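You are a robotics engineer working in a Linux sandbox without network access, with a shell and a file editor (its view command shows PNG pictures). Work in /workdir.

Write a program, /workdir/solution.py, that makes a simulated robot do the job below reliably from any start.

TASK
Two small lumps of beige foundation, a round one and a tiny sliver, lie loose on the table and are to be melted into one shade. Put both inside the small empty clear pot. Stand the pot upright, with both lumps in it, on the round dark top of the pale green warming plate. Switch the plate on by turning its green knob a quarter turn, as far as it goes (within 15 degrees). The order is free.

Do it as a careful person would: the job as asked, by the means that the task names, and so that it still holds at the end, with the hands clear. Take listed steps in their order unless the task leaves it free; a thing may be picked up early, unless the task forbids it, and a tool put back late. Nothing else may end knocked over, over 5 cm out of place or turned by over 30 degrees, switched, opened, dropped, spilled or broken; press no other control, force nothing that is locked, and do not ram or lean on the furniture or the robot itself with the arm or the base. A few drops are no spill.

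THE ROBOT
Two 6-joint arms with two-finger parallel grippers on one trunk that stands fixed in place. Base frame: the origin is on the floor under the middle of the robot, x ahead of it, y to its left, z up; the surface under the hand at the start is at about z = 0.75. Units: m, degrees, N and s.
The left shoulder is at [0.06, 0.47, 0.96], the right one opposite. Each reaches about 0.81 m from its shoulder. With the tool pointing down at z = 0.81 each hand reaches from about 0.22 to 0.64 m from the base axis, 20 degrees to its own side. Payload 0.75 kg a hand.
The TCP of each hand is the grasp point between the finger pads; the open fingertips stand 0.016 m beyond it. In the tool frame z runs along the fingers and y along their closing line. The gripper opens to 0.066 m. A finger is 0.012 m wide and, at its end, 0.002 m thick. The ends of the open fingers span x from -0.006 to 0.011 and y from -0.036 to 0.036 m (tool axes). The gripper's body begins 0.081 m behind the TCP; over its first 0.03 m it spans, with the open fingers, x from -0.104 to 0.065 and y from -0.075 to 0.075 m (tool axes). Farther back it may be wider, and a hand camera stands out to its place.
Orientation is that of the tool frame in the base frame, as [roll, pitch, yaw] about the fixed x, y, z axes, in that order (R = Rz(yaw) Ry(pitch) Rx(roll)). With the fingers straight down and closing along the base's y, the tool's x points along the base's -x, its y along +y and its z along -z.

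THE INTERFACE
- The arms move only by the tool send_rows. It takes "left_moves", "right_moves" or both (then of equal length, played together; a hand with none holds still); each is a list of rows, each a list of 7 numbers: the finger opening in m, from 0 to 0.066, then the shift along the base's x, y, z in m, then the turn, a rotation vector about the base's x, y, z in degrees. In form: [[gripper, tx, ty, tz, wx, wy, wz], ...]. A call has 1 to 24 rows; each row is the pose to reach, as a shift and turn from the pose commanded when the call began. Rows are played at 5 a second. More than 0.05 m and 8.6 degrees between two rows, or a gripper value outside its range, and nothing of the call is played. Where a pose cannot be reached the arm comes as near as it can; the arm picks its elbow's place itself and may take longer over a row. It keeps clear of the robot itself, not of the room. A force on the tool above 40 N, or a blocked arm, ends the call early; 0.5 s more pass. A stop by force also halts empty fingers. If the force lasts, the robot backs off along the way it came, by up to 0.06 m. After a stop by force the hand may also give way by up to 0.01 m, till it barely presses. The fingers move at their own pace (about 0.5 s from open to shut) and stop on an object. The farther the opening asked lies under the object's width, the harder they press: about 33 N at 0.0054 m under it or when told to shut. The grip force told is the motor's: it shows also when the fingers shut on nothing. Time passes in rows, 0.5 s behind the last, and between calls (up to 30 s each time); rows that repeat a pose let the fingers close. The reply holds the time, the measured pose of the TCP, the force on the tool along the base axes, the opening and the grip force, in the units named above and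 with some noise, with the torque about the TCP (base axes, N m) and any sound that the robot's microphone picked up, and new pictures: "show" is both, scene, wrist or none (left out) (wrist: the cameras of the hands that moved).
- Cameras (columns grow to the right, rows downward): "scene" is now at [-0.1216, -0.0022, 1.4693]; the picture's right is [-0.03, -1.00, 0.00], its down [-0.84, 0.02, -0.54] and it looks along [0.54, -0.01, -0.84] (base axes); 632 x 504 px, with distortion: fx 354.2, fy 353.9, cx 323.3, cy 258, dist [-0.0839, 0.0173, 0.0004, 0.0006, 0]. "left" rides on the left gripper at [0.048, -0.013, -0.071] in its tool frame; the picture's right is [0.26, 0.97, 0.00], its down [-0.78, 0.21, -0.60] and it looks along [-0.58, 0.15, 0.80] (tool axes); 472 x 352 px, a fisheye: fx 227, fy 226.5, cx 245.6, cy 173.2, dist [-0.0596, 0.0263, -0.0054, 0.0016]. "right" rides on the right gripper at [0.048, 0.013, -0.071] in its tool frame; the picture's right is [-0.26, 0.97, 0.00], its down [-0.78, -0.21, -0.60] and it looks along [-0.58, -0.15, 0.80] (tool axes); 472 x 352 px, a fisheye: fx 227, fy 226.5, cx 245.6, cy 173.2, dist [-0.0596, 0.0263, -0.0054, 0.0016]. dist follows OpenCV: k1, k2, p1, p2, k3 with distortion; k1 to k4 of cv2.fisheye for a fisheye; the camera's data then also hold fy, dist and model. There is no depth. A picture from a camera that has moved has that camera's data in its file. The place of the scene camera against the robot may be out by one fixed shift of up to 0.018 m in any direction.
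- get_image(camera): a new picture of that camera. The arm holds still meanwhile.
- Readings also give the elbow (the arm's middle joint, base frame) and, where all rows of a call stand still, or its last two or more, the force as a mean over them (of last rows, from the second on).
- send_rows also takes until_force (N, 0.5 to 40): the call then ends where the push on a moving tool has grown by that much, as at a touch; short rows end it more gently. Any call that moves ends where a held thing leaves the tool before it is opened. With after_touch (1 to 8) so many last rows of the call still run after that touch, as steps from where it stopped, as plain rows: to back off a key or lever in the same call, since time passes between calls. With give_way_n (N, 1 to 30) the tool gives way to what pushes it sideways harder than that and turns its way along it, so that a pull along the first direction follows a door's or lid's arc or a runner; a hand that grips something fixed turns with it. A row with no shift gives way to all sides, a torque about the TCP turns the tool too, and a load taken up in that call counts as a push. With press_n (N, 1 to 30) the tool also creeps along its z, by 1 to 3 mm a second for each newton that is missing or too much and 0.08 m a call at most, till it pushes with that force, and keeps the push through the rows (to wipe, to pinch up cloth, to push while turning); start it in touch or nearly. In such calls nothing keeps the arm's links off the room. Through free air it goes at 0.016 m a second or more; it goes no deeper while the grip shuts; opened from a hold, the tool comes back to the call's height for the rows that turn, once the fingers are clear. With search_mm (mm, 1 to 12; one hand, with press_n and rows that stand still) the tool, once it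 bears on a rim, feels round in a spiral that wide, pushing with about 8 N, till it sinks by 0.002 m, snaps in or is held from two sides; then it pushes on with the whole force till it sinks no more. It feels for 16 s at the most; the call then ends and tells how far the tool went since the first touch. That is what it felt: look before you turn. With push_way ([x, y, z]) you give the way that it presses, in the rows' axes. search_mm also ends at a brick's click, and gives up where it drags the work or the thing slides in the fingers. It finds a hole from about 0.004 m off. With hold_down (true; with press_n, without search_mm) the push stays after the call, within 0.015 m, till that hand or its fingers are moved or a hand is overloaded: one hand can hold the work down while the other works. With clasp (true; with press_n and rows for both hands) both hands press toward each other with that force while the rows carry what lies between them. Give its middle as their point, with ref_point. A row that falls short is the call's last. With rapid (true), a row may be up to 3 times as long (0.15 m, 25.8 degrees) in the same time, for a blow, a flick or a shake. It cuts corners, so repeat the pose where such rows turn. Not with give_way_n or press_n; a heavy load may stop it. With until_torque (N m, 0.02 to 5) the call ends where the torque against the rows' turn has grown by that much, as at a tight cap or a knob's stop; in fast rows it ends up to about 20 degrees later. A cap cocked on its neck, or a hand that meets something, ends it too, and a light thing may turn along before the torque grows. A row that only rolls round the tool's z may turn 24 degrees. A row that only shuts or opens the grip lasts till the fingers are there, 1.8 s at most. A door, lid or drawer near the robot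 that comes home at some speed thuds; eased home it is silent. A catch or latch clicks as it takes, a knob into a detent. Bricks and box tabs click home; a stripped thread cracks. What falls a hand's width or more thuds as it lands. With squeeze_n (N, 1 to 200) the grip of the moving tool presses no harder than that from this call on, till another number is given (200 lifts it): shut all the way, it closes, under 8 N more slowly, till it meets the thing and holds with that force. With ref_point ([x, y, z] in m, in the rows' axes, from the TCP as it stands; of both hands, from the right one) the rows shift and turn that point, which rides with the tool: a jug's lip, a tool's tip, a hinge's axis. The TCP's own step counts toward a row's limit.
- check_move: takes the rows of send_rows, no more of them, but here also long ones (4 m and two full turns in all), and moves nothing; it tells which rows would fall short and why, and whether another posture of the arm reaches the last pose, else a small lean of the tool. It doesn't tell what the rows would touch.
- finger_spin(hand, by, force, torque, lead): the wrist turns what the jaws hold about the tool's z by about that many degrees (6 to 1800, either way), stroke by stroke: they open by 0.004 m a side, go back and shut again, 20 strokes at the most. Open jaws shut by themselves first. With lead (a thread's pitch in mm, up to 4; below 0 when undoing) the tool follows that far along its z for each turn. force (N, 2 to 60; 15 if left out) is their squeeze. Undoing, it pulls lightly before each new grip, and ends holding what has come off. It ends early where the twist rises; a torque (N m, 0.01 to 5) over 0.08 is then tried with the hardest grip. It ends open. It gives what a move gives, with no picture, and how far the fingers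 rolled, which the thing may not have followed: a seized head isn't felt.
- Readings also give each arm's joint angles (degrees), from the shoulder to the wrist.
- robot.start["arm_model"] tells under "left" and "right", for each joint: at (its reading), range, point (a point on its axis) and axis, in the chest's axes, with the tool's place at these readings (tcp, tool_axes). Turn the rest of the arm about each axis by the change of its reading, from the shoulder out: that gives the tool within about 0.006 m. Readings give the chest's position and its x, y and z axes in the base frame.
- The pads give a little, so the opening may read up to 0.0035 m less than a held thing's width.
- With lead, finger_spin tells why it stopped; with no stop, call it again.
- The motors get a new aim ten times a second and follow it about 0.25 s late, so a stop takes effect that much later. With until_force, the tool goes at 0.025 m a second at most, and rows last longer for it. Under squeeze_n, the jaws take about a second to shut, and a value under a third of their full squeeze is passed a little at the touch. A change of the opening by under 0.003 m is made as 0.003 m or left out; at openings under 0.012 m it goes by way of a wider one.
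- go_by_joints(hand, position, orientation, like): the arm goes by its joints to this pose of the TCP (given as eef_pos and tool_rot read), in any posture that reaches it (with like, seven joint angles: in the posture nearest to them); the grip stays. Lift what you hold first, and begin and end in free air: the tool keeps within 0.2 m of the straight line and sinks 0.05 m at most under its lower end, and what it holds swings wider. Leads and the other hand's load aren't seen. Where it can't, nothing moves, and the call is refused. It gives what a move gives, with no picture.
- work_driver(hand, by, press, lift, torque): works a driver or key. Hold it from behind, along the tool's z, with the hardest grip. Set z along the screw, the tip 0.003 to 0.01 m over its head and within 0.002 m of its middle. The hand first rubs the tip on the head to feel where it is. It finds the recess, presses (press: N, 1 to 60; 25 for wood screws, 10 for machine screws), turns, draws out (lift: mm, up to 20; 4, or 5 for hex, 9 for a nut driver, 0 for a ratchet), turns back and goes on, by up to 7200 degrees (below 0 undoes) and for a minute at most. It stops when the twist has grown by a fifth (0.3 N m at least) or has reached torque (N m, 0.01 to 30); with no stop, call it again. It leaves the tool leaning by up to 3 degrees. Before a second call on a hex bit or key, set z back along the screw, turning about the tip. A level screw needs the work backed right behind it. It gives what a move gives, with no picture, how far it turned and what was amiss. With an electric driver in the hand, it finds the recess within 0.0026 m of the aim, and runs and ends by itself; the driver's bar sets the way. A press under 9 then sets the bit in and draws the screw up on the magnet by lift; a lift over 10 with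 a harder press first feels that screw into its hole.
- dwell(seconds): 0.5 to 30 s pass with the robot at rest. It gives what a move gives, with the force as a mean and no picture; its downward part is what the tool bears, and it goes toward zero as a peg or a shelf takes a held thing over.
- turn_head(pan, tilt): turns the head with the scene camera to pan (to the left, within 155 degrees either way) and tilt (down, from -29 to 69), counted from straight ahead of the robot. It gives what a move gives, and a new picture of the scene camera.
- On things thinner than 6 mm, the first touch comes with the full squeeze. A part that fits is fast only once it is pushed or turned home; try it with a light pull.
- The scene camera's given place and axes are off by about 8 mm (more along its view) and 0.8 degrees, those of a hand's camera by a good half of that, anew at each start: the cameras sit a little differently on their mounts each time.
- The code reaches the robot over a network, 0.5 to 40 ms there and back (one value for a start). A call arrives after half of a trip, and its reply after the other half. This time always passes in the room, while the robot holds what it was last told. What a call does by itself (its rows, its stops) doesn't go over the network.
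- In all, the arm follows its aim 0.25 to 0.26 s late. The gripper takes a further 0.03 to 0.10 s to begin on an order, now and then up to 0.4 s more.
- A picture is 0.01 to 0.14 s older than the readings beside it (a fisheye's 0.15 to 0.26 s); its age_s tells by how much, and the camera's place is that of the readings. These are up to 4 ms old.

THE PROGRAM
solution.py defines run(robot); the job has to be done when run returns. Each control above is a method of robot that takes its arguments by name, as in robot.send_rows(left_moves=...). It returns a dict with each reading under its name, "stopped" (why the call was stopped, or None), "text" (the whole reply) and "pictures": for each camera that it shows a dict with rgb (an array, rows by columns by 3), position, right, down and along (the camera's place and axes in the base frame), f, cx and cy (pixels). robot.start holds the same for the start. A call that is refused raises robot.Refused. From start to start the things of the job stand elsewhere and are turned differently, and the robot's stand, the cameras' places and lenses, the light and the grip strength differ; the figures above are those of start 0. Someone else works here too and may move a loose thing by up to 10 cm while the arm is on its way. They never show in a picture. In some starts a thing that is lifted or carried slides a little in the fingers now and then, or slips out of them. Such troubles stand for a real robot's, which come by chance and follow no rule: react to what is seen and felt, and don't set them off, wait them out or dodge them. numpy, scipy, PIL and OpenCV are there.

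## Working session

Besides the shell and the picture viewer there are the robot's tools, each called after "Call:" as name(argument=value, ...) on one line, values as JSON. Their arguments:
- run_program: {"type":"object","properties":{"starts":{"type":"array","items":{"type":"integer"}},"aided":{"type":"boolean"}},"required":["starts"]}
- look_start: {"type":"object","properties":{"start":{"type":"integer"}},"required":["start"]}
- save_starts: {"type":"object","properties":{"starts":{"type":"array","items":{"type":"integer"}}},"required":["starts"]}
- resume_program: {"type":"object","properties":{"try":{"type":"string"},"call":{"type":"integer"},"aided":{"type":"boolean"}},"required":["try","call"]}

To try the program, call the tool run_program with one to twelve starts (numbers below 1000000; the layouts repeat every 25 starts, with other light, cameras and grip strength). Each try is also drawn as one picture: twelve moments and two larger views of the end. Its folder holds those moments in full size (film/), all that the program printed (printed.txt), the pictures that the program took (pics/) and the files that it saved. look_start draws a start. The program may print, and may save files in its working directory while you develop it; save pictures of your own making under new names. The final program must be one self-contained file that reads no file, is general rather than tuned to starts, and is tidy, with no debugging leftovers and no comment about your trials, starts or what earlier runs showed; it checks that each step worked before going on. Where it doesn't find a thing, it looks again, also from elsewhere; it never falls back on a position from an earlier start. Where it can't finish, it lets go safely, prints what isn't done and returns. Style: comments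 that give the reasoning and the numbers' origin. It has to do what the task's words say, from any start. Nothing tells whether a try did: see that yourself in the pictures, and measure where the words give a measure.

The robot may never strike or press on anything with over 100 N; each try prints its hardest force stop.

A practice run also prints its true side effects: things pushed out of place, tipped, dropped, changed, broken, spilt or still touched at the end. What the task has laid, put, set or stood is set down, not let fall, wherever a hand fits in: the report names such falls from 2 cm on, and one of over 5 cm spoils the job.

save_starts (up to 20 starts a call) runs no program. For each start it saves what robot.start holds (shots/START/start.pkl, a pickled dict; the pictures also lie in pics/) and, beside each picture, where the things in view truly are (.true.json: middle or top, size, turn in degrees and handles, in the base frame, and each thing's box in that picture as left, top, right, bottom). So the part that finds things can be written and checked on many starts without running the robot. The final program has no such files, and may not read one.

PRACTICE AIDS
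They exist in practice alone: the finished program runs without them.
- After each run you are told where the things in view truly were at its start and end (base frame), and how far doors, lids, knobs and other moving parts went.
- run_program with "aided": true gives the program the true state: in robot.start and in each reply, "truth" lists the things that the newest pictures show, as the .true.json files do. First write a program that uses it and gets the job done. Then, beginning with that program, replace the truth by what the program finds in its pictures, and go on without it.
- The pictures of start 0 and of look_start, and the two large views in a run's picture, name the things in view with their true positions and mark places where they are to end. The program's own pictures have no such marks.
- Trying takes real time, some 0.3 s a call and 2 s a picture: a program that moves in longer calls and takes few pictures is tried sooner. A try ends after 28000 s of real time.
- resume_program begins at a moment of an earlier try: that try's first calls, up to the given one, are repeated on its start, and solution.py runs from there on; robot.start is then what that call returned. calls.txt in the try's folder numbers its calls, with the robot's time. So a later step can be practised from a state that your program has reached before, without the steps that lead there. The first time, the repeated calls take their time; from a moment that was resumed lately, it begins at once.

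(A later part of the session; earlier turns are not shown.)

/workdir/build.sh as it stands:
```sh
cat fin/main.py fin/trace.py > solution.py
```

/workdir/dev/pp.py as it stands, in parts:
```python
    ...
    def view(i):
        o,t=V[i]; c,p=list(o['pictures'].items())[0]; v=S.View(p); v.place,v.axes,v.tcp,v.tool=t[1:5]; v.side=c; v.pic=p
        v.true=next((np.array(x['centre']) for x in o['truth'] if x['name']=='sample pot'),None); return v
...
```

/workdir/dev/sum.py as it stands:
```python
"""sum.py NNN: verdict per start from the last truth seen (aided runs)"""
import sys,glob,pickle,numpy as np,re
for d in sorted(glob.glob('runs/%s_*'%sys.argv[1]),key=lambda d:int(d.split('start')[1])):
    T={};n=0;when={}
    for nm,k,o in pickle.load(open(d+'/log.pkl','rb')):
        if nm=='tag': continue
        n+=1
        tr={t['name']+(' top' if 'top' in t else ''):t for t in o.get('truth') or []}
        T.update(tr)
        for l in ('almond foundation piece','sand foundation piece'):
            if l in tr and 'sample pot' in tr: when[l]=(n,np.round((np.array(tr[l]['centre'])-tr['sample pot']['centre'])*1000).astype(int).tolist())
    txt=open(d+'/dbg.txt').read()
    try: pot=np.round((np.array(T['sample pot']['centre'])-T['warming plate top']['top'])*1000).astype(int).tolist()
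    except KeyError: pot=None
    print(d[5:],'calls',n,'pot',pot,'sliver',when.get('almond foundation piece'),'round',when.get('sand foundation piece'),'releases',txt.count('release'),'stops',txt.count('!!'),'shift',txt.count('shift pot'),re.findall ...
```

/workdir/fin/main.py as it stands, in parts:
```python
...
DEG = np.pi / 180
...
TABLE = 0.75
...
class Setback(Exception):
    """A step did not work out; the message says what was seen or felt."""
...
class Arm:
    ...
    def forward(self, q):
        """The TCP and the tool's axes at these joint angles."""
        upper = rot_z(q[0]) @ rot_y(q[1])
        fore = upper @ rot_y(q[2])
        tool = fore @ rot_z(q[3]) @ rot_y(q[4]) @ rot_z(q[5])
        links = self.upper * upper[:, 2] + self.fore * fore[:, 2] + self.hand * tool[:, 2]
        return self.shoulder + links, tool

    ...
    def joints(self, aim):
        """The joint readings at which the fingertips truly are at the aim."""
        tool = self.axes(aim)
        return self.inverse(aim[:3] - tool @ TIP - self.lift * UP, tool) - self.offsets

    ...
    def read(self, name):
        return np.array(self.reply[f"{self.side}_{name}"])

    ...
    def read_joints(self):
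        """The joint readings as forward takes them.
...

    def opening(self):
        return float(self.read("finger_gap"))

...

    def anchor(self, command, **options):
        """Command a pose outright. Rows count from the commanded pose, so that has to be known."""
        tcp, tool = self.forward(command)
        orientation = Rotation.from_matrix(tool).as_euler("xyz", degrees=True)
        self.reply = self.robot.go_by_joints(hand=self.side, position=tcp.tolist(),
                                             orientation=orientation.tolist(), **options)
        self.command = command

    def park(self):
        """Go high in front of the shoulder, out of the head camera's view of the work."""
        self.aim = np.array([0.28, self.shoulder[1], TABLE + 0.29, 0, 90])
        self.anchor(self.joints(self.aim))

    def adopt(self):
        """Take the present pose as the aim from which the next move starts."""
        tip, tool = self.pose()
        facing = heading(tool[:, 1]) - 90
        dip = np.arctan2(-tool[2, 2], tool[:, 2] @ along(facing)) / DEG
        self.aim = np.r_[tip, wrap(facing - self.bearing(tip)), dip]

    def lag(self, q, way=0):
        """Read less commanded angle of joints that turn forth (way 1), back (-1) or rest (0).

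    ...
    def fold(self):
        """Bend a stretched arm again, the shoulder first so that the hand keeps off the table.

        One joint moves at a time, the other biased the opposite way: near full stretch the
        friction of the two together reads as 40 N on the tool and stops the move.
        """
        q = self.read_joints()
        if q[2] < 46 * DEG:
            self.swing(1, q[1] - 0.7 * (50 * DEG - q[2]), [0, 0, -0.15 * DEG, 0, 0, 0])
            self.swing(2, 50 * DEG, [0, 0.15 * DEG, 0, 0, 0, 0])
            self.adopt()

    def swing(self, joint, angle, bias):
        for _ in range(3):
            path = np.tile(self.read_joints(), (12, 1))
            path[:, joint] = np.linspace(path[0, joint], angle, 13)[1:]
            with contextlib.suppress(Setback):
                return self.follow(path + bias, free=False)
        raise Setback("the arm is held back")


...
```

```bash
cd /workdir && python - <<'E'
s=open('fin/main.py').read()
old=s[s.index('    def anchor(self, command, **options):'):s.index('    def adopt(self):')]
new='''    def anchor(self, command, **options):
        """Command a pose outright. Rows count from the commanded pose, so that has to be known."""
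        tcp, tool = self.forward(command)
        orientation = Rotation.from_matrix(tool).as_euler("xyz", degrees=True)
        for _ in range(6):
            self.reply = self.robot.go_by_joints(hand=self.side, position=tcp.tolist(),
                                                 orientation=orientation.tolist(), **options)
            if not self.reply["stopped"]:
                self.command = command
                return
            self.command = self.read_joints()  # as the robot has it after a stop
            if not self.stretched():  # then it was a real touch, which is not to be repeated
                break
        self.adopt()
        raise Setback(f"a move ended early: {self.reply['stopped']}")

    def park(self):
        """Go high in front of the shoulder, clear of the other arm and the head camera's view."""
        self.aim = np.array([0.28, self.shoulder[1], TABLE + 0.29, 0, 90])
        self.anchor(self.joints(self.aim))

'''
s=s.replace(old,new)
s=s.replace('''    def opening(self):
''','''    def stretched(self):
        """Whether the elbow is so straight that the joints' friction alone can read as 40 N."""
        return self.read_joints()[2] < 46 * DEG

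    def opening(self):
''')
old=s[s.index('        One joint moves at a time, the other biased'):s.index('            self.swing(1, q[1]')]
new='''        One joint moves at a time, the other biased the opposite way, so that their friction
        does not add up to a stop by force.
        """
        if self.stretched():
            q = self.read_joints()
'''
s=s.replace(old,new)
s=s.replace('''    def swing(self, joint, angle, bias):
        for _ in range(3):''','''    def swing(self, joint, angle, bias):
        for _ in range(6):''')
open('fin/main.py','w').write(s)
E
grep -n "def fold" -A24 fin/main.py; awk 'length>100' fin/main.py; sh build.sh
```

```text
694:    def fold(self):
695-        """Bend a stretched arm again, the shoulder first so that the hand keeps off the table.
696-
697-        One joint moves at a time, the other biased the opposite way, so that their friction
698-        does not add up to a stop by force.
699-        """
700-        if self.stretched():
701-            q = self.read_joints()
702-            self.swing(1, q[1] - 0.7 * (50 * DEG - q[2]), [0, 0, -0.15 * DEG, 0, 0, 0])
703-            self.swing(2, 50 * DEG, [0, 0.15 * DEG, 0, 0, 0, 0])
704-            self.adopt()
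705-
706-    def swing(self, joint, angle, bias):
707-        for _ in range(6):
708-            path = np.tile(self.read_joints(), (12, 1))
709-            path[:, joint] = np.linspace(path[0, joint], angle, 13)[1:]
710-            with contextlib.suppress(Setback):
711-                return self.follow(path + bias, free=False)
712-        raise Setback("the arm is held back")
713-
714-
715-# --------------------------------------------------------------------------------------- job
716-
717-class Job:
718-    """What is known of the table, how far the job has got, and its steps."""
```

Call:
run_program(starts=[201,228,232,253,257,226,212,213,214,215,216,217], aided=true)

```text
start 201: the program ran to its end; ended at 436 s after 307 calls; force stops 1, the hardest at 41 N; side effects: none; picture: runs/049_start201/film.png
truly, at the start (base frame, m): almond foundation piece middle [0.269, 0.1, 0.753]; sample pot middle [0.255, 0.152, 0.758], turned -94.0 degrees; sand foundation piece middle [0.289, 0.02, 0.756]; warming plate top [0.657, 0.249, 0.774], turned -58.0 degrees; warming plate knob middle [0.619, 0.188, 0.779], turned to 0.0 degrees (shut 0.0, open 90.0); green cosmetic spatula middle [0.489, -0.067, 0.756], turned 6.0 degrees; metal tamper middle [0.525, 0.12, 0.775], turned -90.0 degrees; foundation brush middle [0.435, 0.203, 0.757], turned 88.0 degrees; small lip brush middle [0.465, 0.191, 0.754], turned 93.0 degrees; palette lid middle [0.64, -0.1, 0.762], turned to -0.0 degrees (shut 0.0, open 175.0); black makeup palette middle [0.64, -0.1, 0.756], turned -89.0 degrees; sand cream pan middle [0.662, -0.073, 0.756], turned -90.0 degrees; sand foundation stick middle [0.613, -0.227, 0.784], turned 90.0 degrees; white work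 board middle [0.57, -0.245, 0.751], turned -88.0 degrees; warming plate middle [0.646, 0.242, 0.762], turned -58.0 degrees; cocoa cream pan middle [0.691, -0.071, 0.756], turned -90.0 degrees
truly, at the end (base frame, m): sample pot middle [0.66, 0.238, 0.783], turned -57.0 degrees; sand foundation piece middle [0.659, 0.233, 0.783]; warming plate top [0.66, 0.238, 0.774], turned -59.0 degrees; warming plate knob middle [0.621, 0.178, 0.779], turned to 90.0 degrees (shut 0.0, open 90.0); foundation brush middle [0.435, 0.203, 0.757], turned 88.0 degrees; chestnut foundation middle [0.627, -0.415, 0.797], slid to -0.0 (shut 0.0, open 0.015); small lip brush middle [0.465, 0.191, 0.754], turned 93.0 degrees; amber foundation middle [0.623, -0.379, 0.797], slid to -0.0 (shut 0.0, open 0.015); toffee foundation middle [0.617, -0.344, 0.797], slid to -0.0 (shut 0.0, open 0.015); cocoa foundation stick middle [0.63, -0.456, 0.784], turned 90.0 degrees; chestnut foundation stick middle [0.627, -0.415, 0.784], turned 90.0 degrees; amber foundation stick middle [0.623, -0.379, 0.784], turned 90.0 degrees
truly, parts that move: warming plate knob turns from 0 (shut) to 90 (open) degrees: 0 at the start, 0 to 90 on the way, 90 at the end; palette lid turns from 0 (shut) to 175 (open) degrees: -0 at the start, -0 to -0 on the way, -0 at the end; sand stick twist base turns from 0 (shut) to 900 (open) degrees: -0 at the start, -0 to -0 on the way, -0 at the end; sand foundation slides from 0 (shut) to 15 (open) mm: -0 at the start, -0 to -0 on the way, -0 at the end; top organiser drawer slides from 0 (shut) to 90 (open) mm: 0 at the start, 0 to 0 on the way, 0 at the end; middle organiser drawer slides from 0 (shut) to 90 (open) mm: 0 at the start, 0 to 0 on the way, 0 at the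 end; bottom organiser drawer slides from 0 (shut) to 90 (open) mm: 0 at the start, 0 to 0 on the way, 0 at the end; chestnut foundation slides from 0 (shut) to 15 (open) mm: -0 at the start, -0 to -0 on the way, -0 at the end

start 228: the program ran to its end; ended at 481 s after 319 calls; force stops 0; side effects: none; picture: runs/049_start228/film.png
truly, at the start (base frame, m): almond foundation piece middle [0.319, 0.1, 0.753]; sample pot middle [0.263, 0.076, 0.758], turned -145.0 degrees; sand foundation piece middle [0.339, 0.02, 0.756]; warming plate top [0.819, 0.229, 0.774], turned -179.0 degrees; warming plate knob middle [0.785, 0.292, 0.779], turned to 0.0 degrees (shut 0.0, open 90.0); foundation brush middle [0.485, 0.203, 0.757], turned 88.0 degrees; green cosmetic spatula middle [0.539, -0.067, 0.756], turned 6.0 degrees; small lip brush middle [0.515, 0.191, 0.754], turned 93.0 degrees; metal tamper middle [0.575, 0.12, 0.775], turned -90.0 degrees; white work board middle [0.62, -0.245, 0.751], turned -88.0 degrees; palette lid middle [0.69, -0.1, 0.762], turned to -0.0 degrees (shut 0.0, open 175.0); black makeup palette middle [0.69, -0.1, 0.756], turned -89.0 degrees; sand foundation stick middle [0.663, -0.227, 0.784], turned 90.0 degrees; sand cream pan middle [0.712, -0.073, 0.756], turned -90.0 degrees
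truly, at the end (base frame, m): sample pot middle [0.767, 0.253, 0.783], turned -96.0 degrees; sand foundation piece middle [0.767, 0.254, 0.783]; warming plate top [0.782, 0.245, 0.774], turned -173.0 degrees; warming plate knob middle [0.742, 0.304, 0.779], turned to 90.0 degrees (shut 0.0, open 90.0); foundation brush middle [0.485, 0.203, 0.757], turned 88.0 degrees
truly, parts that move: warming plate knob turns from 0 (shut) to 90 (open) degrees: 0 at the start, 0 to 90 on the way, 90 at the end; palette lid turns from 0 (shut) to 175 (open) degrees: -0 at the start, -0 to -0 on the way, -0 at the end; sand foundation slides from 0 (shut) to 15 (open) mm: -0 at the start, -0 to -0 on the way, -0 at the end; sand stick twist base turns from 0 (shut) to 900 (open) degrees: -0 at the start, -0 to -0 on the way, -0 at the end; top organiser drawer slides from 0 (shut) to 90 (open) mm: 0 at the start, 0 to 0 on the way, 0 at the end; middle organiser drawer slides from 0 (shut) to 90 (open) mm: 0 at the start, 0 to 0 on the way, 0 at the end; bottom organiser drawer slides from 0 (shut) to 90 (open) mm: 0 at the start, 0 to 0 on the way, 0 at the end

start 232: the program ran to its end; ended at 361 s after 237 calls; force stops 0; side effects: none; picture: runs/049_start232/film.png
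truly, at the start (base frame, m): almond foundation piece middle [0.319, 0.1, 0.753]; sample pot middle [0.417, 0.127, 0.758], turned -101.0 degrees; sand foundation piece middle [0.339, 0.02, 0.756]; warming plate top [0.819, 0.229, 0.774], turned -170.0 degrees; warming plate knob middle [0.776, 0.286, 0.779], turned to 0.0 degrees (shut 0.0, open 90.0); foundation brush middle [0.485, 0.203, 0.757], turned 88.0 degrees; small lip brush middle [0.515, 0.191, 0.754], turned 93.0 degrees; metal tamper middle [0.575, 0.12, 0.775], turned -90.0 degrees; green cosmetic spatula middle [0.539, -0.067, 0.756], turned 6.0 degrees
truly, at the end (base frame, m): sample pot middle [0.772, 0.246, 0.783], turned -73.0 degrees; sand foundation piece middle [0.772, 0.242, 0.783]; warming plate top [0.784, 0.239, 0.774], turned -164.0 degrees; warming plate knob middle [0.735, 0.292, 0.779], turned to 90.0 degrees (shut 0.0, open 90.0); foundation brush middle [0.485, 0.203, 0.757], turned 88.0 degrees
truly, parts that move: warming plate knob turns from 0 (shut) to 90 (open) degrees: 0 at the start, 0 to 90 on the way, 90 at the end; palette lid turns from 0 (shut) to 175 (open) degrees: -0 at the start, -0 to -0 on the way, -0 at the end; sand stick twist base turns from 0 (shut) to 900 (open) degrees: -0 at the start, -0 to -0 on the way, -0 at the end; top organiser drawer slides from 0 (shut) to 90 (open) mm: 0 at the start, 0 to 0 on the way, 0 at the end; middle organiser drawer slides from 0 (shut) to 90 (open) mm: 0 at the start, 0 to 0 on the way, 0 at the end; bottom organiser drawer slides from 0 (shut) to 90 (open) mm: 0 at the start, 0 to 0 on the way, 0 at the end

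start 253: the program ran to its end; ended at 767 s after 528 calls; force stops 0; side effects: none; picture: runs/049_start253/film.png
truly, at the start (base frame, m): almond foundation piece middle [0.319, 0.1, 0.753]; sample pot middle [0.263, 0.076, 0.758], turned -145.0 degrees; sand foundation piece middle [0.339, 0.02, 0.756]; warming plate top [0.819, 0.229, 0.774], turned -179.0 degrees; warming plate knob middle [0.785, 0.292, 0.779], turned to 0.0 degrees (shut 0.0, open 90.0); foundation brush middle [0.485, 0.203, 0.757], turned 88.0 degrees; green cosmetic spatula middle [0.539, -0.067, 0.756], turned 6.0 degrees; small lip brush middle [0.516, 0.19, 0.754], turned 93.0 degrees; metal tamper middle [0.575, 0.12, 0.775], turned -90.0 degrees; palette lid middle [0.69, -0.1, 0.762], turned to -0.0 degrees (shut 0.0, open 175.0); black makeup palette middle [0.69, -0.1, 0.756], turned -89.0 degrees; brush cup middle [0.8, 0.38, 0.795], turned -90.0 degrees; white work board middle [0.62, -0.245, 0.751], turned -88.0 degrees; sand foundation stick middle [0.663, -0.228, 0.784], turned 90.0 degrees; sand cream pan middle [0.712, -0.073, 0.756], turned -90.0 degrees
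truly, at the end (base frame, m): almond foundation piece middle [0.319, 0.099, 0.751]; sample pot middle [0.209, 0.136, 0.758], turned -153.0 degrees; sand foundation piece middle [0.339, 0.02, 0.756]; warming plate top [0.782, 0.248, 0.774], turned -175.0 degrees; warming plate knob middle [0.745, 0.309, 0.779], turned to 90.0 degrees (shut 0.0, open 90.0); foundation brush middle [0.485, 0.203, 0.757], turned 88.0 degrees; small lip brush middle [0.516, 0.19, 0.754], turned 93.0 degrees; metal tamper middle [0.575, 0.12, 0.775], turned -90.0 degrees; green cosmetic spatula middle [0.539, -0.067, 0.756], turned 6.0 degrees
truly, parts that move: warming plate knob turns from 0 (shut) to 90 (open) degrees: 0 at the start, 0 to 90 on the way, 90 at the end; palette lid turns from 0 (shut) to 175 (open) degrees: -0 at the start, -0 to -0 on the way, -0 at the end; sand stick twist base turns from 0 (shut) to 900 (open) degrees: -0 at the start, -0 to -0 on the way, -0 at the end; top organiser drawer slides from 0 (shut) to 90 (open) mm: 0 at the start, 0 to 0 on the way, 0 at the end; middle organiser drawer slides from 0 (shut) to 90 (open) mm: 0 at the start, 0 to 0 on the way, 0 at the end; bottom organiser drawer slides from 0 (shut) to 90 (open) mm: 0 at the start, 0 to 0 on the way, 0 at the end
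Setback: nowhere to be found: pot
Setback: nowhere to be found: pot
Setback: nowhere to be found: pot
Setback: nowhere to be found: pot
Setback: nowhere to be found: pot
Setback: nowhere to be found: pot
Setback: nowhere to be found: pot
Setback: nowhere to be found: pot
Setback: nowhere to be found: pot
Setback: nowhere to be found: pot
Setback: nowhere to be found: pot
Setback: nowhere to be found: pot
Not done: the sliver lump is not in the pot; the round lump is not in the pot; the pot is not on the plate

start 257: the program ran to its end; ended at 544 s after 363 calls; force stops 0; side effects: none; picture: runs/049_start257/film.png
truly, at the start (base frame, m): almond foundation piece middle [0.319, 0.1, 0.753]; sample pot middle [0.417, 0.127, 0.758], turned -101.0 degrees; sand foundation piece middle [0.339, 0.02, 0.756]; warming plate top [0.819, 0.229, 0.774], turned -170.0 degrees; warming plate knob middle [0.776, 0.286, 0.779], turned to 0.0 degrees (shut 0.0, open 90.0); foundation brush middle [0.485, 0.203, 0.757], turned 88.0 degrees; small lip brush middle [0.516, 0.19, 0.754], turned 93.0 degrees; metal tamper middle [0.575, 0.12, 0.775], turned -90.0 degrees; green cosmetic spatula middle [0.539, -0.067, 0.756], turned 6.0 degrees
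truly, at the end (base frame, m): sample pot middle [0.77, 0.243, 0.783], turned -81.0 degrees; sand foundation piece middle [0.771, 0.243, 0.783]; warming plate top [0.781, 0.237, 0.774], turned -160.0 degrees; warming plate knob middle [0.729, 0.287, 0.779], turned to 89.9 degrees (shut 0.0, open 90.0); foundation brush middle [0.485, 0.203, 0.757], turned 88.0 degrees
truly, parts that move: warming plate knob turns from 0 (shut) to 90 (open) degrees: 0 at the start, 0 to 90 on the way, 89.9 at the end; palette lid turns from 0 (shut) to 175 (open) degrees: -0 at the start, -0 to -0 on the way, -0 at the end; sand stick twist base turns from 0 (shut) to 900 (open) degrees: -0 at the start, -0 to -0 on the way, -0 at the end; sand foundation slides from 0 (shut) to 15 (open) mm: -0 at the start, -0 to -0 on the way, -0 at the end; top organiser drawer slides from 0 (shut) to 90 (open) mm: 0 at the start, 0 to 0 on the way, 0 at the end; middle organiser drawer slides from 0 (shut) to 90 (open) mm: 0 at the start, 0 to 0 on the way, 0 at the end; bottom organiser drawer slides from 0 (shut) to 90 (open) mm: 0 at the start, 0 to 0 on the way, 0 at the end
Setback: a lump is not to be seen in the pot

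start 226: the program ran to its end; ended at 432 s after 300 calls; force stops 0; side effects: none; picture: runs/049_start226/film.png
truly, at the start (base frame, m): almond foundation piece middle [0.269, 0.1, 0.753]; sample pot middle [0.255, 0.152, 0.758], turned -94.0 degrees; sand foundation piece middle [0.289, 0.02, 0.756]; warming plate top [0.657, 0.249, 0.774], turned -58.0 degrees; warming plate knob middle [0.619, 0.188, 0.779], turned to 0.0 degrees (shut 0.0, open 90.0); foundation brush middle [0.435, 0.203, 0.757], turned 88.0 degrees; small lip brush middle [0.466, 0.19, 0.754], turned 93.0 degrees; green cosmetic spatula middle [0.489, -0.067, 0.756], turned 6.0 degrees; metal tamper middle [0.525, 0.12, 0.775], turned -90.0 degrees; warming plate middle [0.646, 0.242, 0.762], turned -58.0 degrees
truly, at the end (base frame, m): sample pot middle [0.656, 0.245, 0.783], turned -61.0 degrees; sand foundation piece middle [0.652, 0.247, 0.783]; warming plate top [0.657, 0.245, 0.774], turned -58.0 degrees; warming plate knob middle [0.62, 0.184, 0.779], turned to 90.0 degrees (shut 0.0, open 90.0); foundation brush middle [0.435, 0.203, 0.757], turned 88.0 degrees; chestnut foundation middle [0.626, -0.415, 0.797], slid to -0.0 (shut 0.0, open 0.015); small lip brush middle [0.466, 0.19, 0.754], turned 93.0 degrees; amber foundation middle [0.623, -0.379, 0.797], slid to -0.0 (shut 0.0, open 0.015); toffee foundation middle [0.617, -0.344, 0.797], slid to -0.0 (shut 0.0, open 0.015); cocoa foundation stick middle [0.63, -0.456, 0.784], turned 90.0 degrees; chestnut foundation stick middle [0.626, -0.415, 0.784], turned 90.0 degrees; amber foundation stick middle [0.623, -0.379, 0.784], turned 90.0 degrees
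truly, parts that move: warming plate knob turns from 0 (shut) to 90 (open) degrees: 0 at the start, 0 to 90 on the way, 90 at the end; palette lid turns from 0 (shut) to 175 (open) degrees: -0 at the start, -0 to -0 on the way, -0 at the end; sand foundation slides from 0 (shut) to 15 (open) mm: -0 at the start, -0 to -0 on the way, -0 at the end; sand stick twist base turns from 0 (shut) to 900 (open) degrees: -0 at the start, -0 to -0 on the way, -0 at the end; almond foundation slides from 0 (shut) to 15 (open) mm: -0 at the start, -0 to -0 on the way, -0 at the end; top organiser drawer slides from 0 (shut) to 90 (open) mm: 0 at the start, 0 to 0 on the way, 0 at the end; middle organiser drawer slides from 0 (shut) to 90 (open) mm: 0 at the start, 0 to 0 on the way, 0 at the end; bottom organiser drawer slides from 0 (shut) to 90 (open) mm: 0 at the start, 0 to 0 on the way, 0 at the end

start 212: the program ran to its end; ended at 336 s after 234 calls; force stops 0; side effects: none; picture: runs/049_start212/film.png
truly, at the start (base frame, m): almond foundation piece middle [0.269, 0.1, 0.753]; sample pot middle [0.426, 0.019, 0.758], turned 76.0 degrees; sand foundation piece middle [0.289, 0.02, 0.756]; warming plate top [0.649, 0.225, 0.774], turned -103.0 degrees; warming plate knob middle [0.579, 0.208, 0.779], turned to 0.0 degrees (shut 0.0, open 90.0); foundation brush middle [0.435, 0.203, 0.757], turned 88.0 degrees; small lip brush middle [0.466, 0.19, 0.754], turned 93.0 degrees; green cosmetic spatula middle [0.489, -0.067, 0.756], turned 6.0 degrees; metal tamper middle [0.525, 0.12, 0.775], turned -90.0 degrees; warming plate middle [0.636, 0.228, 0.762], turned -103.0 degrees; white work board middle [0.57, -0.245, 0.751], turned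 -88.0 degrees; sand foundation stick middle [0.613, -0.228, 0.784], turned 90.0 degrees; palette lid middle [0.64, -0.1, 0.762], turned to -0.0 degrees (shut 0.0, open 175.0); black makeup palette middle [0.64, -0.1, 0.756], turned -89.0 degrees; brush cup middle [0.75, 0.38, 0.795], turned -90.0 degrees; sand cream pan middle [0.662, -0.073, 0.756], turned -90.0 degrees
truly, at the end (base frame, m): sample pot middle [0.651, 0.224, 0.783], turned 104.0 degrees; sand foundation piece middle [0.648, 0.227, 0.783]; warming plate top [0.652, 0.222, 0.774], turned -109.0 degrees; warming plate knob middle [0.581, 0.212, 0.779], turned to 90.0 degrees (shut 0.0, open 90.0); foundation brush middle [0.435, 0.203, 0.757], turned 88.0 degrees; small lip brush middle [0.466, 0.19, 0.754], turned 93.0 degrees; cocoa foundation stick middle [0.63, -0.456, 0.784], turned 90.0 degrees; chestnut foundation stick middle [0.626, -0.415, 0.784], turned 90.0 degrees; amber foundation stick middle [0.623, -0.379, 0.784], turned 90.0 degrees
truly, parts that move: warming plate knob turns from 0 (shut) to 90 (open) degrees: 0 at the start, 0 to 90 on the way, 90 at the end; palette lid turns from 0 (shut) to 175 (open) degrees: -0 at the start, -0 to -0 on the way, -0 at the end; sand foundation slides from 0 (shut) to 15 (open) mm: -0 at the start, -0 to -0 on the way, -0 at the end; top organiser drawer slides from 0 (shut) to 90 (open) mm: 0 at the start, 0 to 0 on the way, 0 at the end; middle organiser drawer slides from 0 (shut) to 90 (open) mm: 0 at the start, 0 to 0 on the way, 0 at the end; bottom organiser drawer slides from 0 (shut) to 90 (open) mm: 0 at the start, 0 to 0 on the way, 0 at the end

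start 213: the program ran to its end; ended at 298 s after 201 calls; force stops 0; side effects: none; picture: runs/049_start213/film.png
truly, at the start (base frame, m): almond foundation piece middle [0.269, 0.15, 0.753]; sample pot middle [0.383, 0.228, 0.758], turned 61.0 degrees; sand foundation piece middle [0.289, 0.07, 0.756]; warming plate top [0.604, 0.334, 0.774], turned -69.0 degrees; warming plate knob middle [0.556, 0.281, 0.779], turned to 0.0 degrees (shut 0.0, open 90.0); foundation brush middle [0.435, 0.253, 0.757], turned 88.0 degrees; green cosmetic spatula middle [0.489, -0.017, 0.756], turned 6.0 degrees; small lip brush middle [0.466, 0.24, 0.754], turned 93.0 degrees; warming plate middle [0.592, 0.329, 0.762], turned -69.0 degrees; metal tamper middle [0.525, 0.17, 0.775], turned -90.0 degrees; white work board middle [0.57, -0.195, 0.751], turned -88.0 degrees; palette lid middle [0.64, -0.05, 0.762], turned to -0.0 degrees (shut 0.0, open 175.0); black makeup palette middle [0.64, -0.05, 0.756], turned -89.0 degrees; brush cup middle [0.75, 0.43, 0.795], turned -90.0 degrees; sand foundation stick middle [0.613, -0.178, 0.784], turned 90.0 degrees; sand cream pan middle [0.662, -0.023, 0.756], turned -90.0 degrees
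truly, at the end (base frame, m): sample pot middle [0.601, 0.334, 0.783], turned 83.0 degrees; sand foundation piece middle [0.6, 0.334, 0.784]; warming plate top [0.604, 0.333, 0.774], turned -69.0 degrees; warming plate knob middle [0.556, 0.28, 0.779], turned to 90.0 degrees (shut 0.0, open 90.0); foundation brush middle [0.435, 0.253, 0.757], turned 88.0 degrees; small lip brush middle [0.466, 0.24, 0.754], turned 93.0 degrees; cocoa foundation stick middle [0.63, -0.406, 0.784], turned 90.0 degrees; black hand towel middle [0.582, -0.618, 0.757], its own corners [[0.452, -0.454, 0.755], [0.453, -0.761, 0.755], [0.461, -0.757, 0.76], [0.463, -0.453, 0.76]], 53% lying open
truly, parts that move: warming plate knob turns from 0 (shut) to 90 (open) degrees: 0 at the start, 0 to 90 on the way, 90 at the end; palette lid turns from 0 (shut) to 175 (open) degrees: -0 at the start, -0 to -0 on the way, -0 at the end; sand stick twist base turns from 0 (shut) to 900 (open) degrees: -0 at the start, -0 to -0 on the way, -0 at the end; sand foundation slides from 0 (shut) to 15 (open) mm: -0 at the start, -0 to -0 on the way, -0 at the end; top organiser drawer slides from 0 (shut) to 90 (open) mm: 0 at the start, 0 to 0 on the way, 0 at the end; middle organiser drawer slides from 0 (shut) to 90 (open) mm: 0 at the start, 0 to 0 on the way, 0 at the end; bottom organiser drawer slides from 0 (shut) to 90 (open) mm: 0 at the start, 0 to 0 on the way, 0 at the end

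start 214: the program ran to its end; ended at 406 s after 279 calls; force stops 0; side effects: none; picture: runs/049_start214/film.png
truly, at the start (base frame, m): almond foundation piece middle [0.319, 0.15, 0.753]; sample pot middle [0.285, 0.199, 0.758], turned 172.0 degrees; sand foundation piece middle [0.339, 0.07, 0.756]; warming plate top [0.706, 0.251, 0.774], turned -103.0 degrees; warming plate knob middle [0.637, 0.234, 0.779], turned to 0.0 degrees (shut 0.0, open 90.0); foundation brush middle [0.485, 0.253, 0.757], turned 88.0 degrees; small lip brush middle [0.516, 0.24, 0.754], turned 93.0 degrees; green cosmetic spatula middle [0.539, -0.017, 0.756], turned 6.0 degrees; metal tamper middle [0.575, 0.17, 0.775], turned -90.0 degrees; warming plate middle [0.693, 0.254, 0.762], turned -103.0 degrees; brush cup middle [0.8, 0.43, 0.795], turned -90.0 degrees
truly, at the end (base frame, m): sample pot middle [0.708, 0.241, 0.783], turned -156.0 degrees; sand foundation piece middle [0.704, 0.239, 0.783]; warming plate top [0.711, 0.245, 0.774], turned -105.0 degrees; warming plate knob middle [0.641, 0.23, 0.779], turned to 90.0 degrees (shut 0.0, open 90.0); foundation brush middle [0.485, 0.253, 0.757], turned 88.0 degrees; small lip brush middle [0.516, 0.24, 0.754], turned 93.0 degrees
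truly, parts that move: warming plate knob turns from 0 (shut) to 90 (open) degrees: 0 at the start, 0 to 90 on the way, 90 at the end; palette lid turns from 0 (shut) to 175 (open) degrees: -0 at the start, -0 to -0 on the way, -0 at the end; sand foundation slides from 0 (shut) to 15 (open) mm: -0 at the start, -0 to -0 on the way, -0 at the end; top organiser drawer slides from 0 (shut) to 90 (open) mm: 0 at the start, 0 to 0 on the way, 0 at the end; middle organiser drawer slides from 0 (shut) to 90 (open) mm: 0 at the start, 0 to 0 on the way, 0 at the end; bottom organiser drawer slides from 0 (shut) to 90 (open) mm: 0 at the start, 0 to 0 on the way, 0 at the end

start 215: the program ran to its end; ended at 416 s after 275 calls; force stops 0; side effects: none; picture: runs/049_start215/film.png
truly, at the start (base frame, m): almond foundation piece middle [0.269, 0.1, 0.753]; sample pot middle [0.377, 0.152, 0.758], turned 158.0 degrees; sand foundation piece middle [0.289, 0.02, 0.756]; warming plate top [0.769, 0.229, 0.774], turned -160.0 degrees; warming plate knob middle [0.716, 0.278, 0.779], turned to 0.0 degrees (shut 0.0, open 90.0); green cosmetic spatula middle [0.489, -0.067, 0.756], turned 6.0 degrees; foundation brush middle [0.435, 0.203, 0.757], turned 88.0 degrees; metal tamper middle [0.525, 0.12, 0.775], turned -90.0 degrees; small lip brush middle [0.465, 0.191, 0.754], turned 93.0 degrees; palette lid middle [0.64, -0.1, 0.762], turned to -0.0 degrees (shut 0.0, open 175.0); black makeup palette middle [0.64, -0.1, 0.756], turned -89.0 degrees; sand foundation middle [0.613, -0.227, 0.797], slid to -0.0 (shut 0.0, open 0.015); sand cream pan middle [0.662, -0.073, 0.756], turned -90.0 degrees; white work board middle [0.57, -0.245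, 0.751], turned -88.0 degrees; sand foundation stick middle [0.613, -0.227, 0.784], turned 90.0 degrees; almond foundation middle [0.616, -0.27, 0.797], slid to -0.0 (shut 0.0, open 0.015)
truly, at the end (base frame, m): sample pot middle [0.754, 0.231, 0.783], turned -172.0 degrees; sand foundation piece middle [0.752, 0.228, 0.784]; warming plate top [0.758, 0.231, 0.774], turned -157.0 degrees; warming plate knob middle [0.703, 0.278, 0.779], turned to 89.8 degrees (shut 0.0, open 90.0); foundation brush middle [0.435, 0.203, 0.757], turned 88.0 degrees; cocoa foundation stick middle [0.63, -0.456, 0.784], turned 90.0 degrees; chestnut foundation stick middle [0.627, -0.415, 0.784], turned 90.0 degrees; small lip brush middle [0.465, 0.191, 0.754], turned 93.0 degrees; amber foundation stick middle [0.623, -0.379, 0.784], turned 90.0 degrees; toffee foundation stick middle [0.617, -0.344, 0.784], turned 90.0 degrees
truly, parts that move: warming plate knob turns from 0 (shut) to 90 (open) degrees: 0 at the start, 0 to 90 on the way, 89.8 at the end; palette lid turns from 0 (shut) to 175 (open) degrees: -0 at the start, -0 to -0 on the way, -0 at the end; sand foundation slides from 0 (shut) to 15 (open) mm: -0 at the start, -0 to -0 on the way, -0 at the end; almond foundation slides from 0 (shut) to 15 (open) mm: -0 at the start, -0 to -0 on the way, -0 at the end; amber foundation slides from 0 (shut) to 15 (open) mm: -0 at the start, -0 to -0 on the way, -0 at the end; toffee foundation slides from 0 (shut) to 15 (open) mm: -0 at the start, -0 to -0 on the way, -0 at the end; honey foundation slides from 0 (shut) to 15 (open) mm: -0 at the start, -0 to -0 on the way, -0 at the end; sand stick twist base turns from 0 (shut) to 900 (open) degrees: -0 at the start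, -0 to -0 on the way, -0 at the end

start 216: the program ran to its end; ended at 319 s after 215 calls; force stops 0; side effects: none; picture: runs/049_start216/film.png
truly, at the start (base frame, m): almond foundation piece middle [0.269, 0.1, 0.753]; sample pot middle [0.388, 0.052, 0.758], turned -162.0 degrees; sand foundation piece middle [0.289, 0.02, 0.756]; warming plate top [0.713, 0.237, 0.774], turned -86.0 degrees; warming plate knob middle [0.652, 0.2, 0.779], turned to 0.0 degrees (shut 0.0, open 90.0); green cosmetic spatula middle [0.489, -0.067, 0.756], turned 6.0 degrees; foundation brush middle [0.435, 0.203, 0.757], turned 88.0 degrees; metal tamper middle [0.525, 0.12, 0.775], turned -90.0 degrees; small lip brush middle [0.466, 0.19, 0.754], turned 93.0 degrees; white work board middle [0.57, -0.245, 0.751], turned -88.0 degrees; sand foundation stick middle [0.613, -0.228, 0.784], turned 90.0 degrees; palette lid middle [0.64, -0.1, 0.762], turned to -0.0 degrees (shut 0.0, open 175.0); black makeup palette middle [0.64, -0.1, 0.756], turned -89.0 degrees; sand stick twist base middle [0.613, -0.228, 0.753], turned to -0.0 degrees (shut 0.0, open 900.0); almond foundation stick middle [0.616, -0.27, 0.784], turned 90.0 degrees; sand cream pan middle [0.662, -0.073, 0.756], turned -90.0 degrees
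truly, at the end (base frame, m): sample pot middle [0.712, 0.236, 0.783], turned -131.0 degrees; sand foundation piece middle [0.712, 0.231, 0.783]; warming plate top [0.711, 0.238, 0.774], turned -88.0 degrees; warming plate knob middle [0.648, 0.203, 0.779], turned to 90.0 degrees (shut 0.0, open 90.0); foundation brush middle [0.435, 0.203, 0.757], turned 88.0 degrees; small lip brush middle [0.466, 0.19, 0.754], turned 93.0 degrees; cocoa foundation stick middle [0.63, -0.456, 0.784], turned 90.0 degrees; chestnut foundation stick middle [0.626, -0.415, 0.784], turned 90.0 degrees; amber foundation stick middle [0.623, -0.379, 0.784], turned 90.0 degrees; toffee foundation stick middle [0.617, -0.344, 0.784], turned 90.0 degrees
truly, parts that move: warming plate knob turns from 0 (shut) to 90 (open) degrees: 0 at the start, 0 to 90 on the way, 90 at the end; palette lid turns from 0 (shut) to 175 (open) degrees: -0 at the start, -0 to -0 on the way, -0 at the end; sand stick twist base turns from 0 (shut) to 900 (open) degrees: -0 at the start, -0 to -0 on the way, -0 at the end; sand foundation slides from 0 (shut) to 15 (open) mm: -0 at the start, -0 to -0 on the way, -0 at the end; top organiser drawer slides from 0 (shut) to 90 (open) mm: 0 at the start, 0 to 0 on the way, 0 at the end; middle organiser drawer slides from 0 (shut) to 90 (open) mm: 0 at the start, 0 to 0 on the way, 0 at the end; bottom organiser drawer slides from 0 (shut) to 90 (open) mm: 0 at the start, 0 to 0 on the way, 0 at the end

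start 217: the program ran to its end; ended at 368 s after 252 calls; force stops 0; side effects: none; picture: runs/049_start217/film.png
truly, at the start (base frame, m): almond foundation piece middle [0.319, 0.1, 0.753]; sample pot middle [0.334, 0.078, 0.758], turned 110.0 degrees; sand foundation piece middle [0.339, 0.02, 0.756]; warming plate top [0.719, 0.198, 0.774], turned -111.0 degrees; warming plate knob middle [0.648, 0.191, 0.779], turned to 0.0 degrees (shut 0.0, open 90.0); foundation brush middle [0.485, 0.203, 0.757], turned 88.0 degrees; green cosmetic spatula middle [0.539, -0.067, 0.756], turned 6.0 degrees; small lip brush middle [0.516, 0.19, 0.754], turned 93.0 degrees; metal tamper middle [0.575, 0.12, 0.775], turned -90.0 degrees; palette lid middle [0.69, -0.1, 0.762], turned to -0.0 degrees (shut 0.0, open 175.0); white work board middle [0.62, -0.245, 0.751], turned -88.0 degrees; black makeup palette middle [0.69, -0.1, 0.756], turned -89.0 degrees; sand foundation stick middle [0.663, -0.228, 0.784], turned 90.0 degrees; sand cream pan middle [0.712, -0.073, 0.756], turned -90.0 degrees; warming plate middle [0.706, 0.203, 0.762], turned -111.0 degrees
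truly, at the end (base frame, m): sample pot middle [0.719, 0.199, 0.783], turned 144.0 degrees; sand foundation piece middle [0.716, 0.195, 0.783]; warming plate top [0.721, 0.196, 0.774], turned -112.0 degrees; warming plate knob middle [0.65, 0.19, 0.779], turned to 90.0 degrees (shut 0.0, open 90.0); foundation brush middle [0.485, 0.203, 0.757], turned 88.0 degrees
truly, parts that move: warming plate knob turns from 0 (shut) to 90 (open) degrees: 0 at the start, 0 to 90 on the way, 90 at the end; palette lid turns from 0 (shut) to 175 (open) degrees: -0 at the start, -0 to -0 on the way, -0 at the end; sand foundation slides from 0 (shut) to 15 (open) mm: -0 at the start, -0 to -0 on the way, -0 at the end; sand stick twist base turns from 0 (shut) to 900 (open) degrees: -0 at the start, -0 to -0 on the way, -0 at the end; top organiser drawer slides from 0 (shut) to 90 (open) mm: 0 at the start, 0 to 0 on the way, 0 at the end; middle organiser drawer slides from 0 (shut) to 90 (open) mm: 0 at the start, 0 to 0 on the way, 0 at the end; bottom organiser drawer slides from 0 (shut) to 90 (open) mm: 0 at the start, 0 to 0 on the way, 0 at the end
```

```bash
cd /workdir && python dev/sum.py 049 | cut -c1-230; head -60 runs/049_start253/dbg.txt | cut -c1-250
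```

```text
049_start201 calls 308 pot [0, 0, 9] sliver (308, [1, 9, -3]) round (308, [-1, -5, 0]) releases 5 stops 0 shift 1 []
049_start212 calls 235 pot [-1, 2, 9] sliver (235, [2, -7, -4]) round (235, [-3, 3, 0]) releases 4 stops 0 shift 0 []
049_start213 calls 202 pot [-3, 1, 9] sliver (202, [2, 9, -3]) round (202, [-1, 0, 1]) releases 2 stops 0 shift 0 []
049_start214 calls 280 pot [-3, -4, 9] sliver (246, [6, -2, -3]) round (280, [-4, -2, 0]) releases 3 stops 0 shift 1 []
049_start215 calls 276 pot [-4, 0, 9] sliver (276, [-3, 8, -4]) round (276, [-2, -3, 1]) releases 2 stops 0 shift 1 []
049_start216 calls 216 pot [1, -2, 9] sliver (216, [-2, 9, 4]) round (216, [0, -5, 0]) releases 2 stops 0 shift 0 []
049_start217 calls 253 pot [-2, 3, 9] sliver (253, [5, 8, -2]) round (253, [-3, -4, 0]) releases 2 stops 0 shift 1 []
049_start226 calls 301 pot [-1, 0, 9] sliver (265, [8, 1, -4]) round (301, [-4, 2, 0]) releases 6 stops 0 shift 1 []
049_start228 calls 320 pot [-15, 8, 9] sliver (320, [-5, -8, -2]) round (320, [0, 1, 0]) releases 3 stops 0 shift 1 []
049_start232 calls 238 pot [-12, 7, 9] sliver (197, [8, 5, -2]) round (238, [0, -4, 0]) releases 2 stops 0 shift 0 []
049_start253 calls 529 pot [-573, -112, -16] sliver (529, [110, -37, -7]) round (529, [130, -116, -2]) releases 3 stops 0 shift 0 [('[139]', "NotFound('nowhere to be found: pot') "), ('[206]', "NotFound('nowhere to be found: pot')
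049_start257 calls 364 pot [-11, 6, 9] sliver (320, [-9, -4, -1]) round (364, [1, 0, 0]) releases 5 stops 0 shift 1 [('[171]', "Setback('a lump is not to be seen in the pot') ")]
[3] survey [('sliver', [332.0, 101.0]), ('round', [351.0, 20.0]), ('pot', [272.0, 76.0])] [844. 232. 774.] [810.2 295.6 772. ]
[5] spot round [343.   26.1 756. ] true [339.  20. 756.] 
[25] survey [('sliver', [312.0, 90.0]), ('round', [332.0, 9.0]), ('pot', [252.0, 66.0])] [824. 222. 774.] [790.2 285.6 772. ]
[25] calib [-1.7  4.5  0.1] [ 0.   -0.82  0.41 -3.9  -0.79  0.21] 0.2 [-19.9 -10.7   0. ]
[28] turned 5 0.0 [813.8 210.6 780.9] [819. 229. 774.]
[28] work_knob (6, 6, 25, np.float64(0.03272457834225895))
[30] turned 14 0.0 [814.4 209.2 780.1] [819. 229. 774.]
[39] turned 5 0.7 [787.2 222.2 781.7] [792. 241. 774.]
[39] work_knob (np.float64(27.0), 2, 12)
[41] turned 10 0.7 [788.1 220.8 780.2] [792. 241. 774.]
[48] turned 21 16.4 [787.1 223.2 781.4] [792. 242. 774.]
[48] work_knob (np.float64(27.0), 2, 12)
[50] turned 28 16.4 [787.6 221.7 780.3] [792. 242. 774.]
[57] turned 45 41.2 [786.7 224.1 781.3] [791. 243. 774.]
[57] work_knob (np.float64(27.0), 2, 12)
[59] turned 49 41.2 [786.9 222.1 779.6] [791. 243. 774.]
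[67] turned 72 67.8 [786.5 224.8 780.9] [791. 243. 774.]
[67] work_knob (np.float64(27.0), 2, 12)
[69] turned 70 67.8 [787.4 223.3 780.3] [791. 243. 774.]
[76] turned 92 90.0 [784.2 224.9 781.2] [788. 244. 774.]
[76] work_knob (np.float64(14.530843402693392), 2, 12)
[78] turned 90 90.0 [784.7 223.8 780.7] [788. 244. 774.]
[87] turned 90 90.0 [785.  226.2 781.3] [789. 245. 774.]
[87] work_knob (6, 6, 25, np.float64(0.00820621508298068))
[89] turned 92 90.0 [785.9 226.4 781. ] [789. 245. 774.]
[100] turned 91 90.0 [777.8 229.6 781.2] [782. 248. 774.]
[104] spot pot [256.7  67.6 750. ] true [263.  76. 758.] 
[104] in pot set() [0. 0. 0.] true [56. 24.  3.] [ 76. -56.   6.]
[106] spot sliver [314.4  90.9 753. ] true [319. 100. 753.] 174
[107] pick ('sliver', -40, 90.0)
[111] spot sliver [314.7  89.8 753. ] true [319. 100. 753.] 175
[120] touch 753.3
[126] in fingers sliver 37.25 gap 6.5 true z 797.0
[126] picked sliver 6.5
[128] spot pot None true [209. 136. 758.] 
[131] spot pot None true [209. 136. 758.] 
[133] spot pot None true [209. 136. 758.] 
[135] spot pot [203.9 131.9 750. ] true [209. 136. 758.] 
[137] spot pot None true [209. 136. 758.] 
[139] spot pot None true [209. 136. 758.] 
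[139] SETBACK NotFound('nowhere to be found: pot') 
[145] release
[148] in fingers sliver 41.0 gap 12.3 true z 798.0
[158] release
[161] in fingers sliver 44.5 gap 12.9 true z 799.0
[169] release
[172] in fingers sliver 0.0 gap 12.2 true z 751.0
[174] in fingers sliver 0.0 gap 55.1 true z 751.0
[180] survey [('sliver', [310.0, 88.0]), ('round', [332.0, 9.0]), ('sliver', [306.0, 89.0]), ('sliver', [326.0, 10.0]), ('sliver', [314.0, 86.0]), ('round', [335.0, 7.0])] [777.8 229.6 781.2] [741.8 291.9 779.2]
[182] spot pot None true [209. 136. 758.] 
[184] spot pot None true [209. 136. 758.] 
[186] spot pot None true [209. 136. 758.] 
[188] spot pot None true [209. 136. 758.] 
[190] spot pot None true [209. 136. 758.] 
[192] spot pot None true [209. 136. 758.] 
[194] spot pot None true [209. 136. 758.] 
[196] spot pot [204.  131.8 750. ] true [209. 136. 758.] 
[198] spot pot None true [209. 136. 758.] 
[200] spot pot None true [209. 136. 758.] 
[202] spot pot None true [209. 136. 758.] 
```

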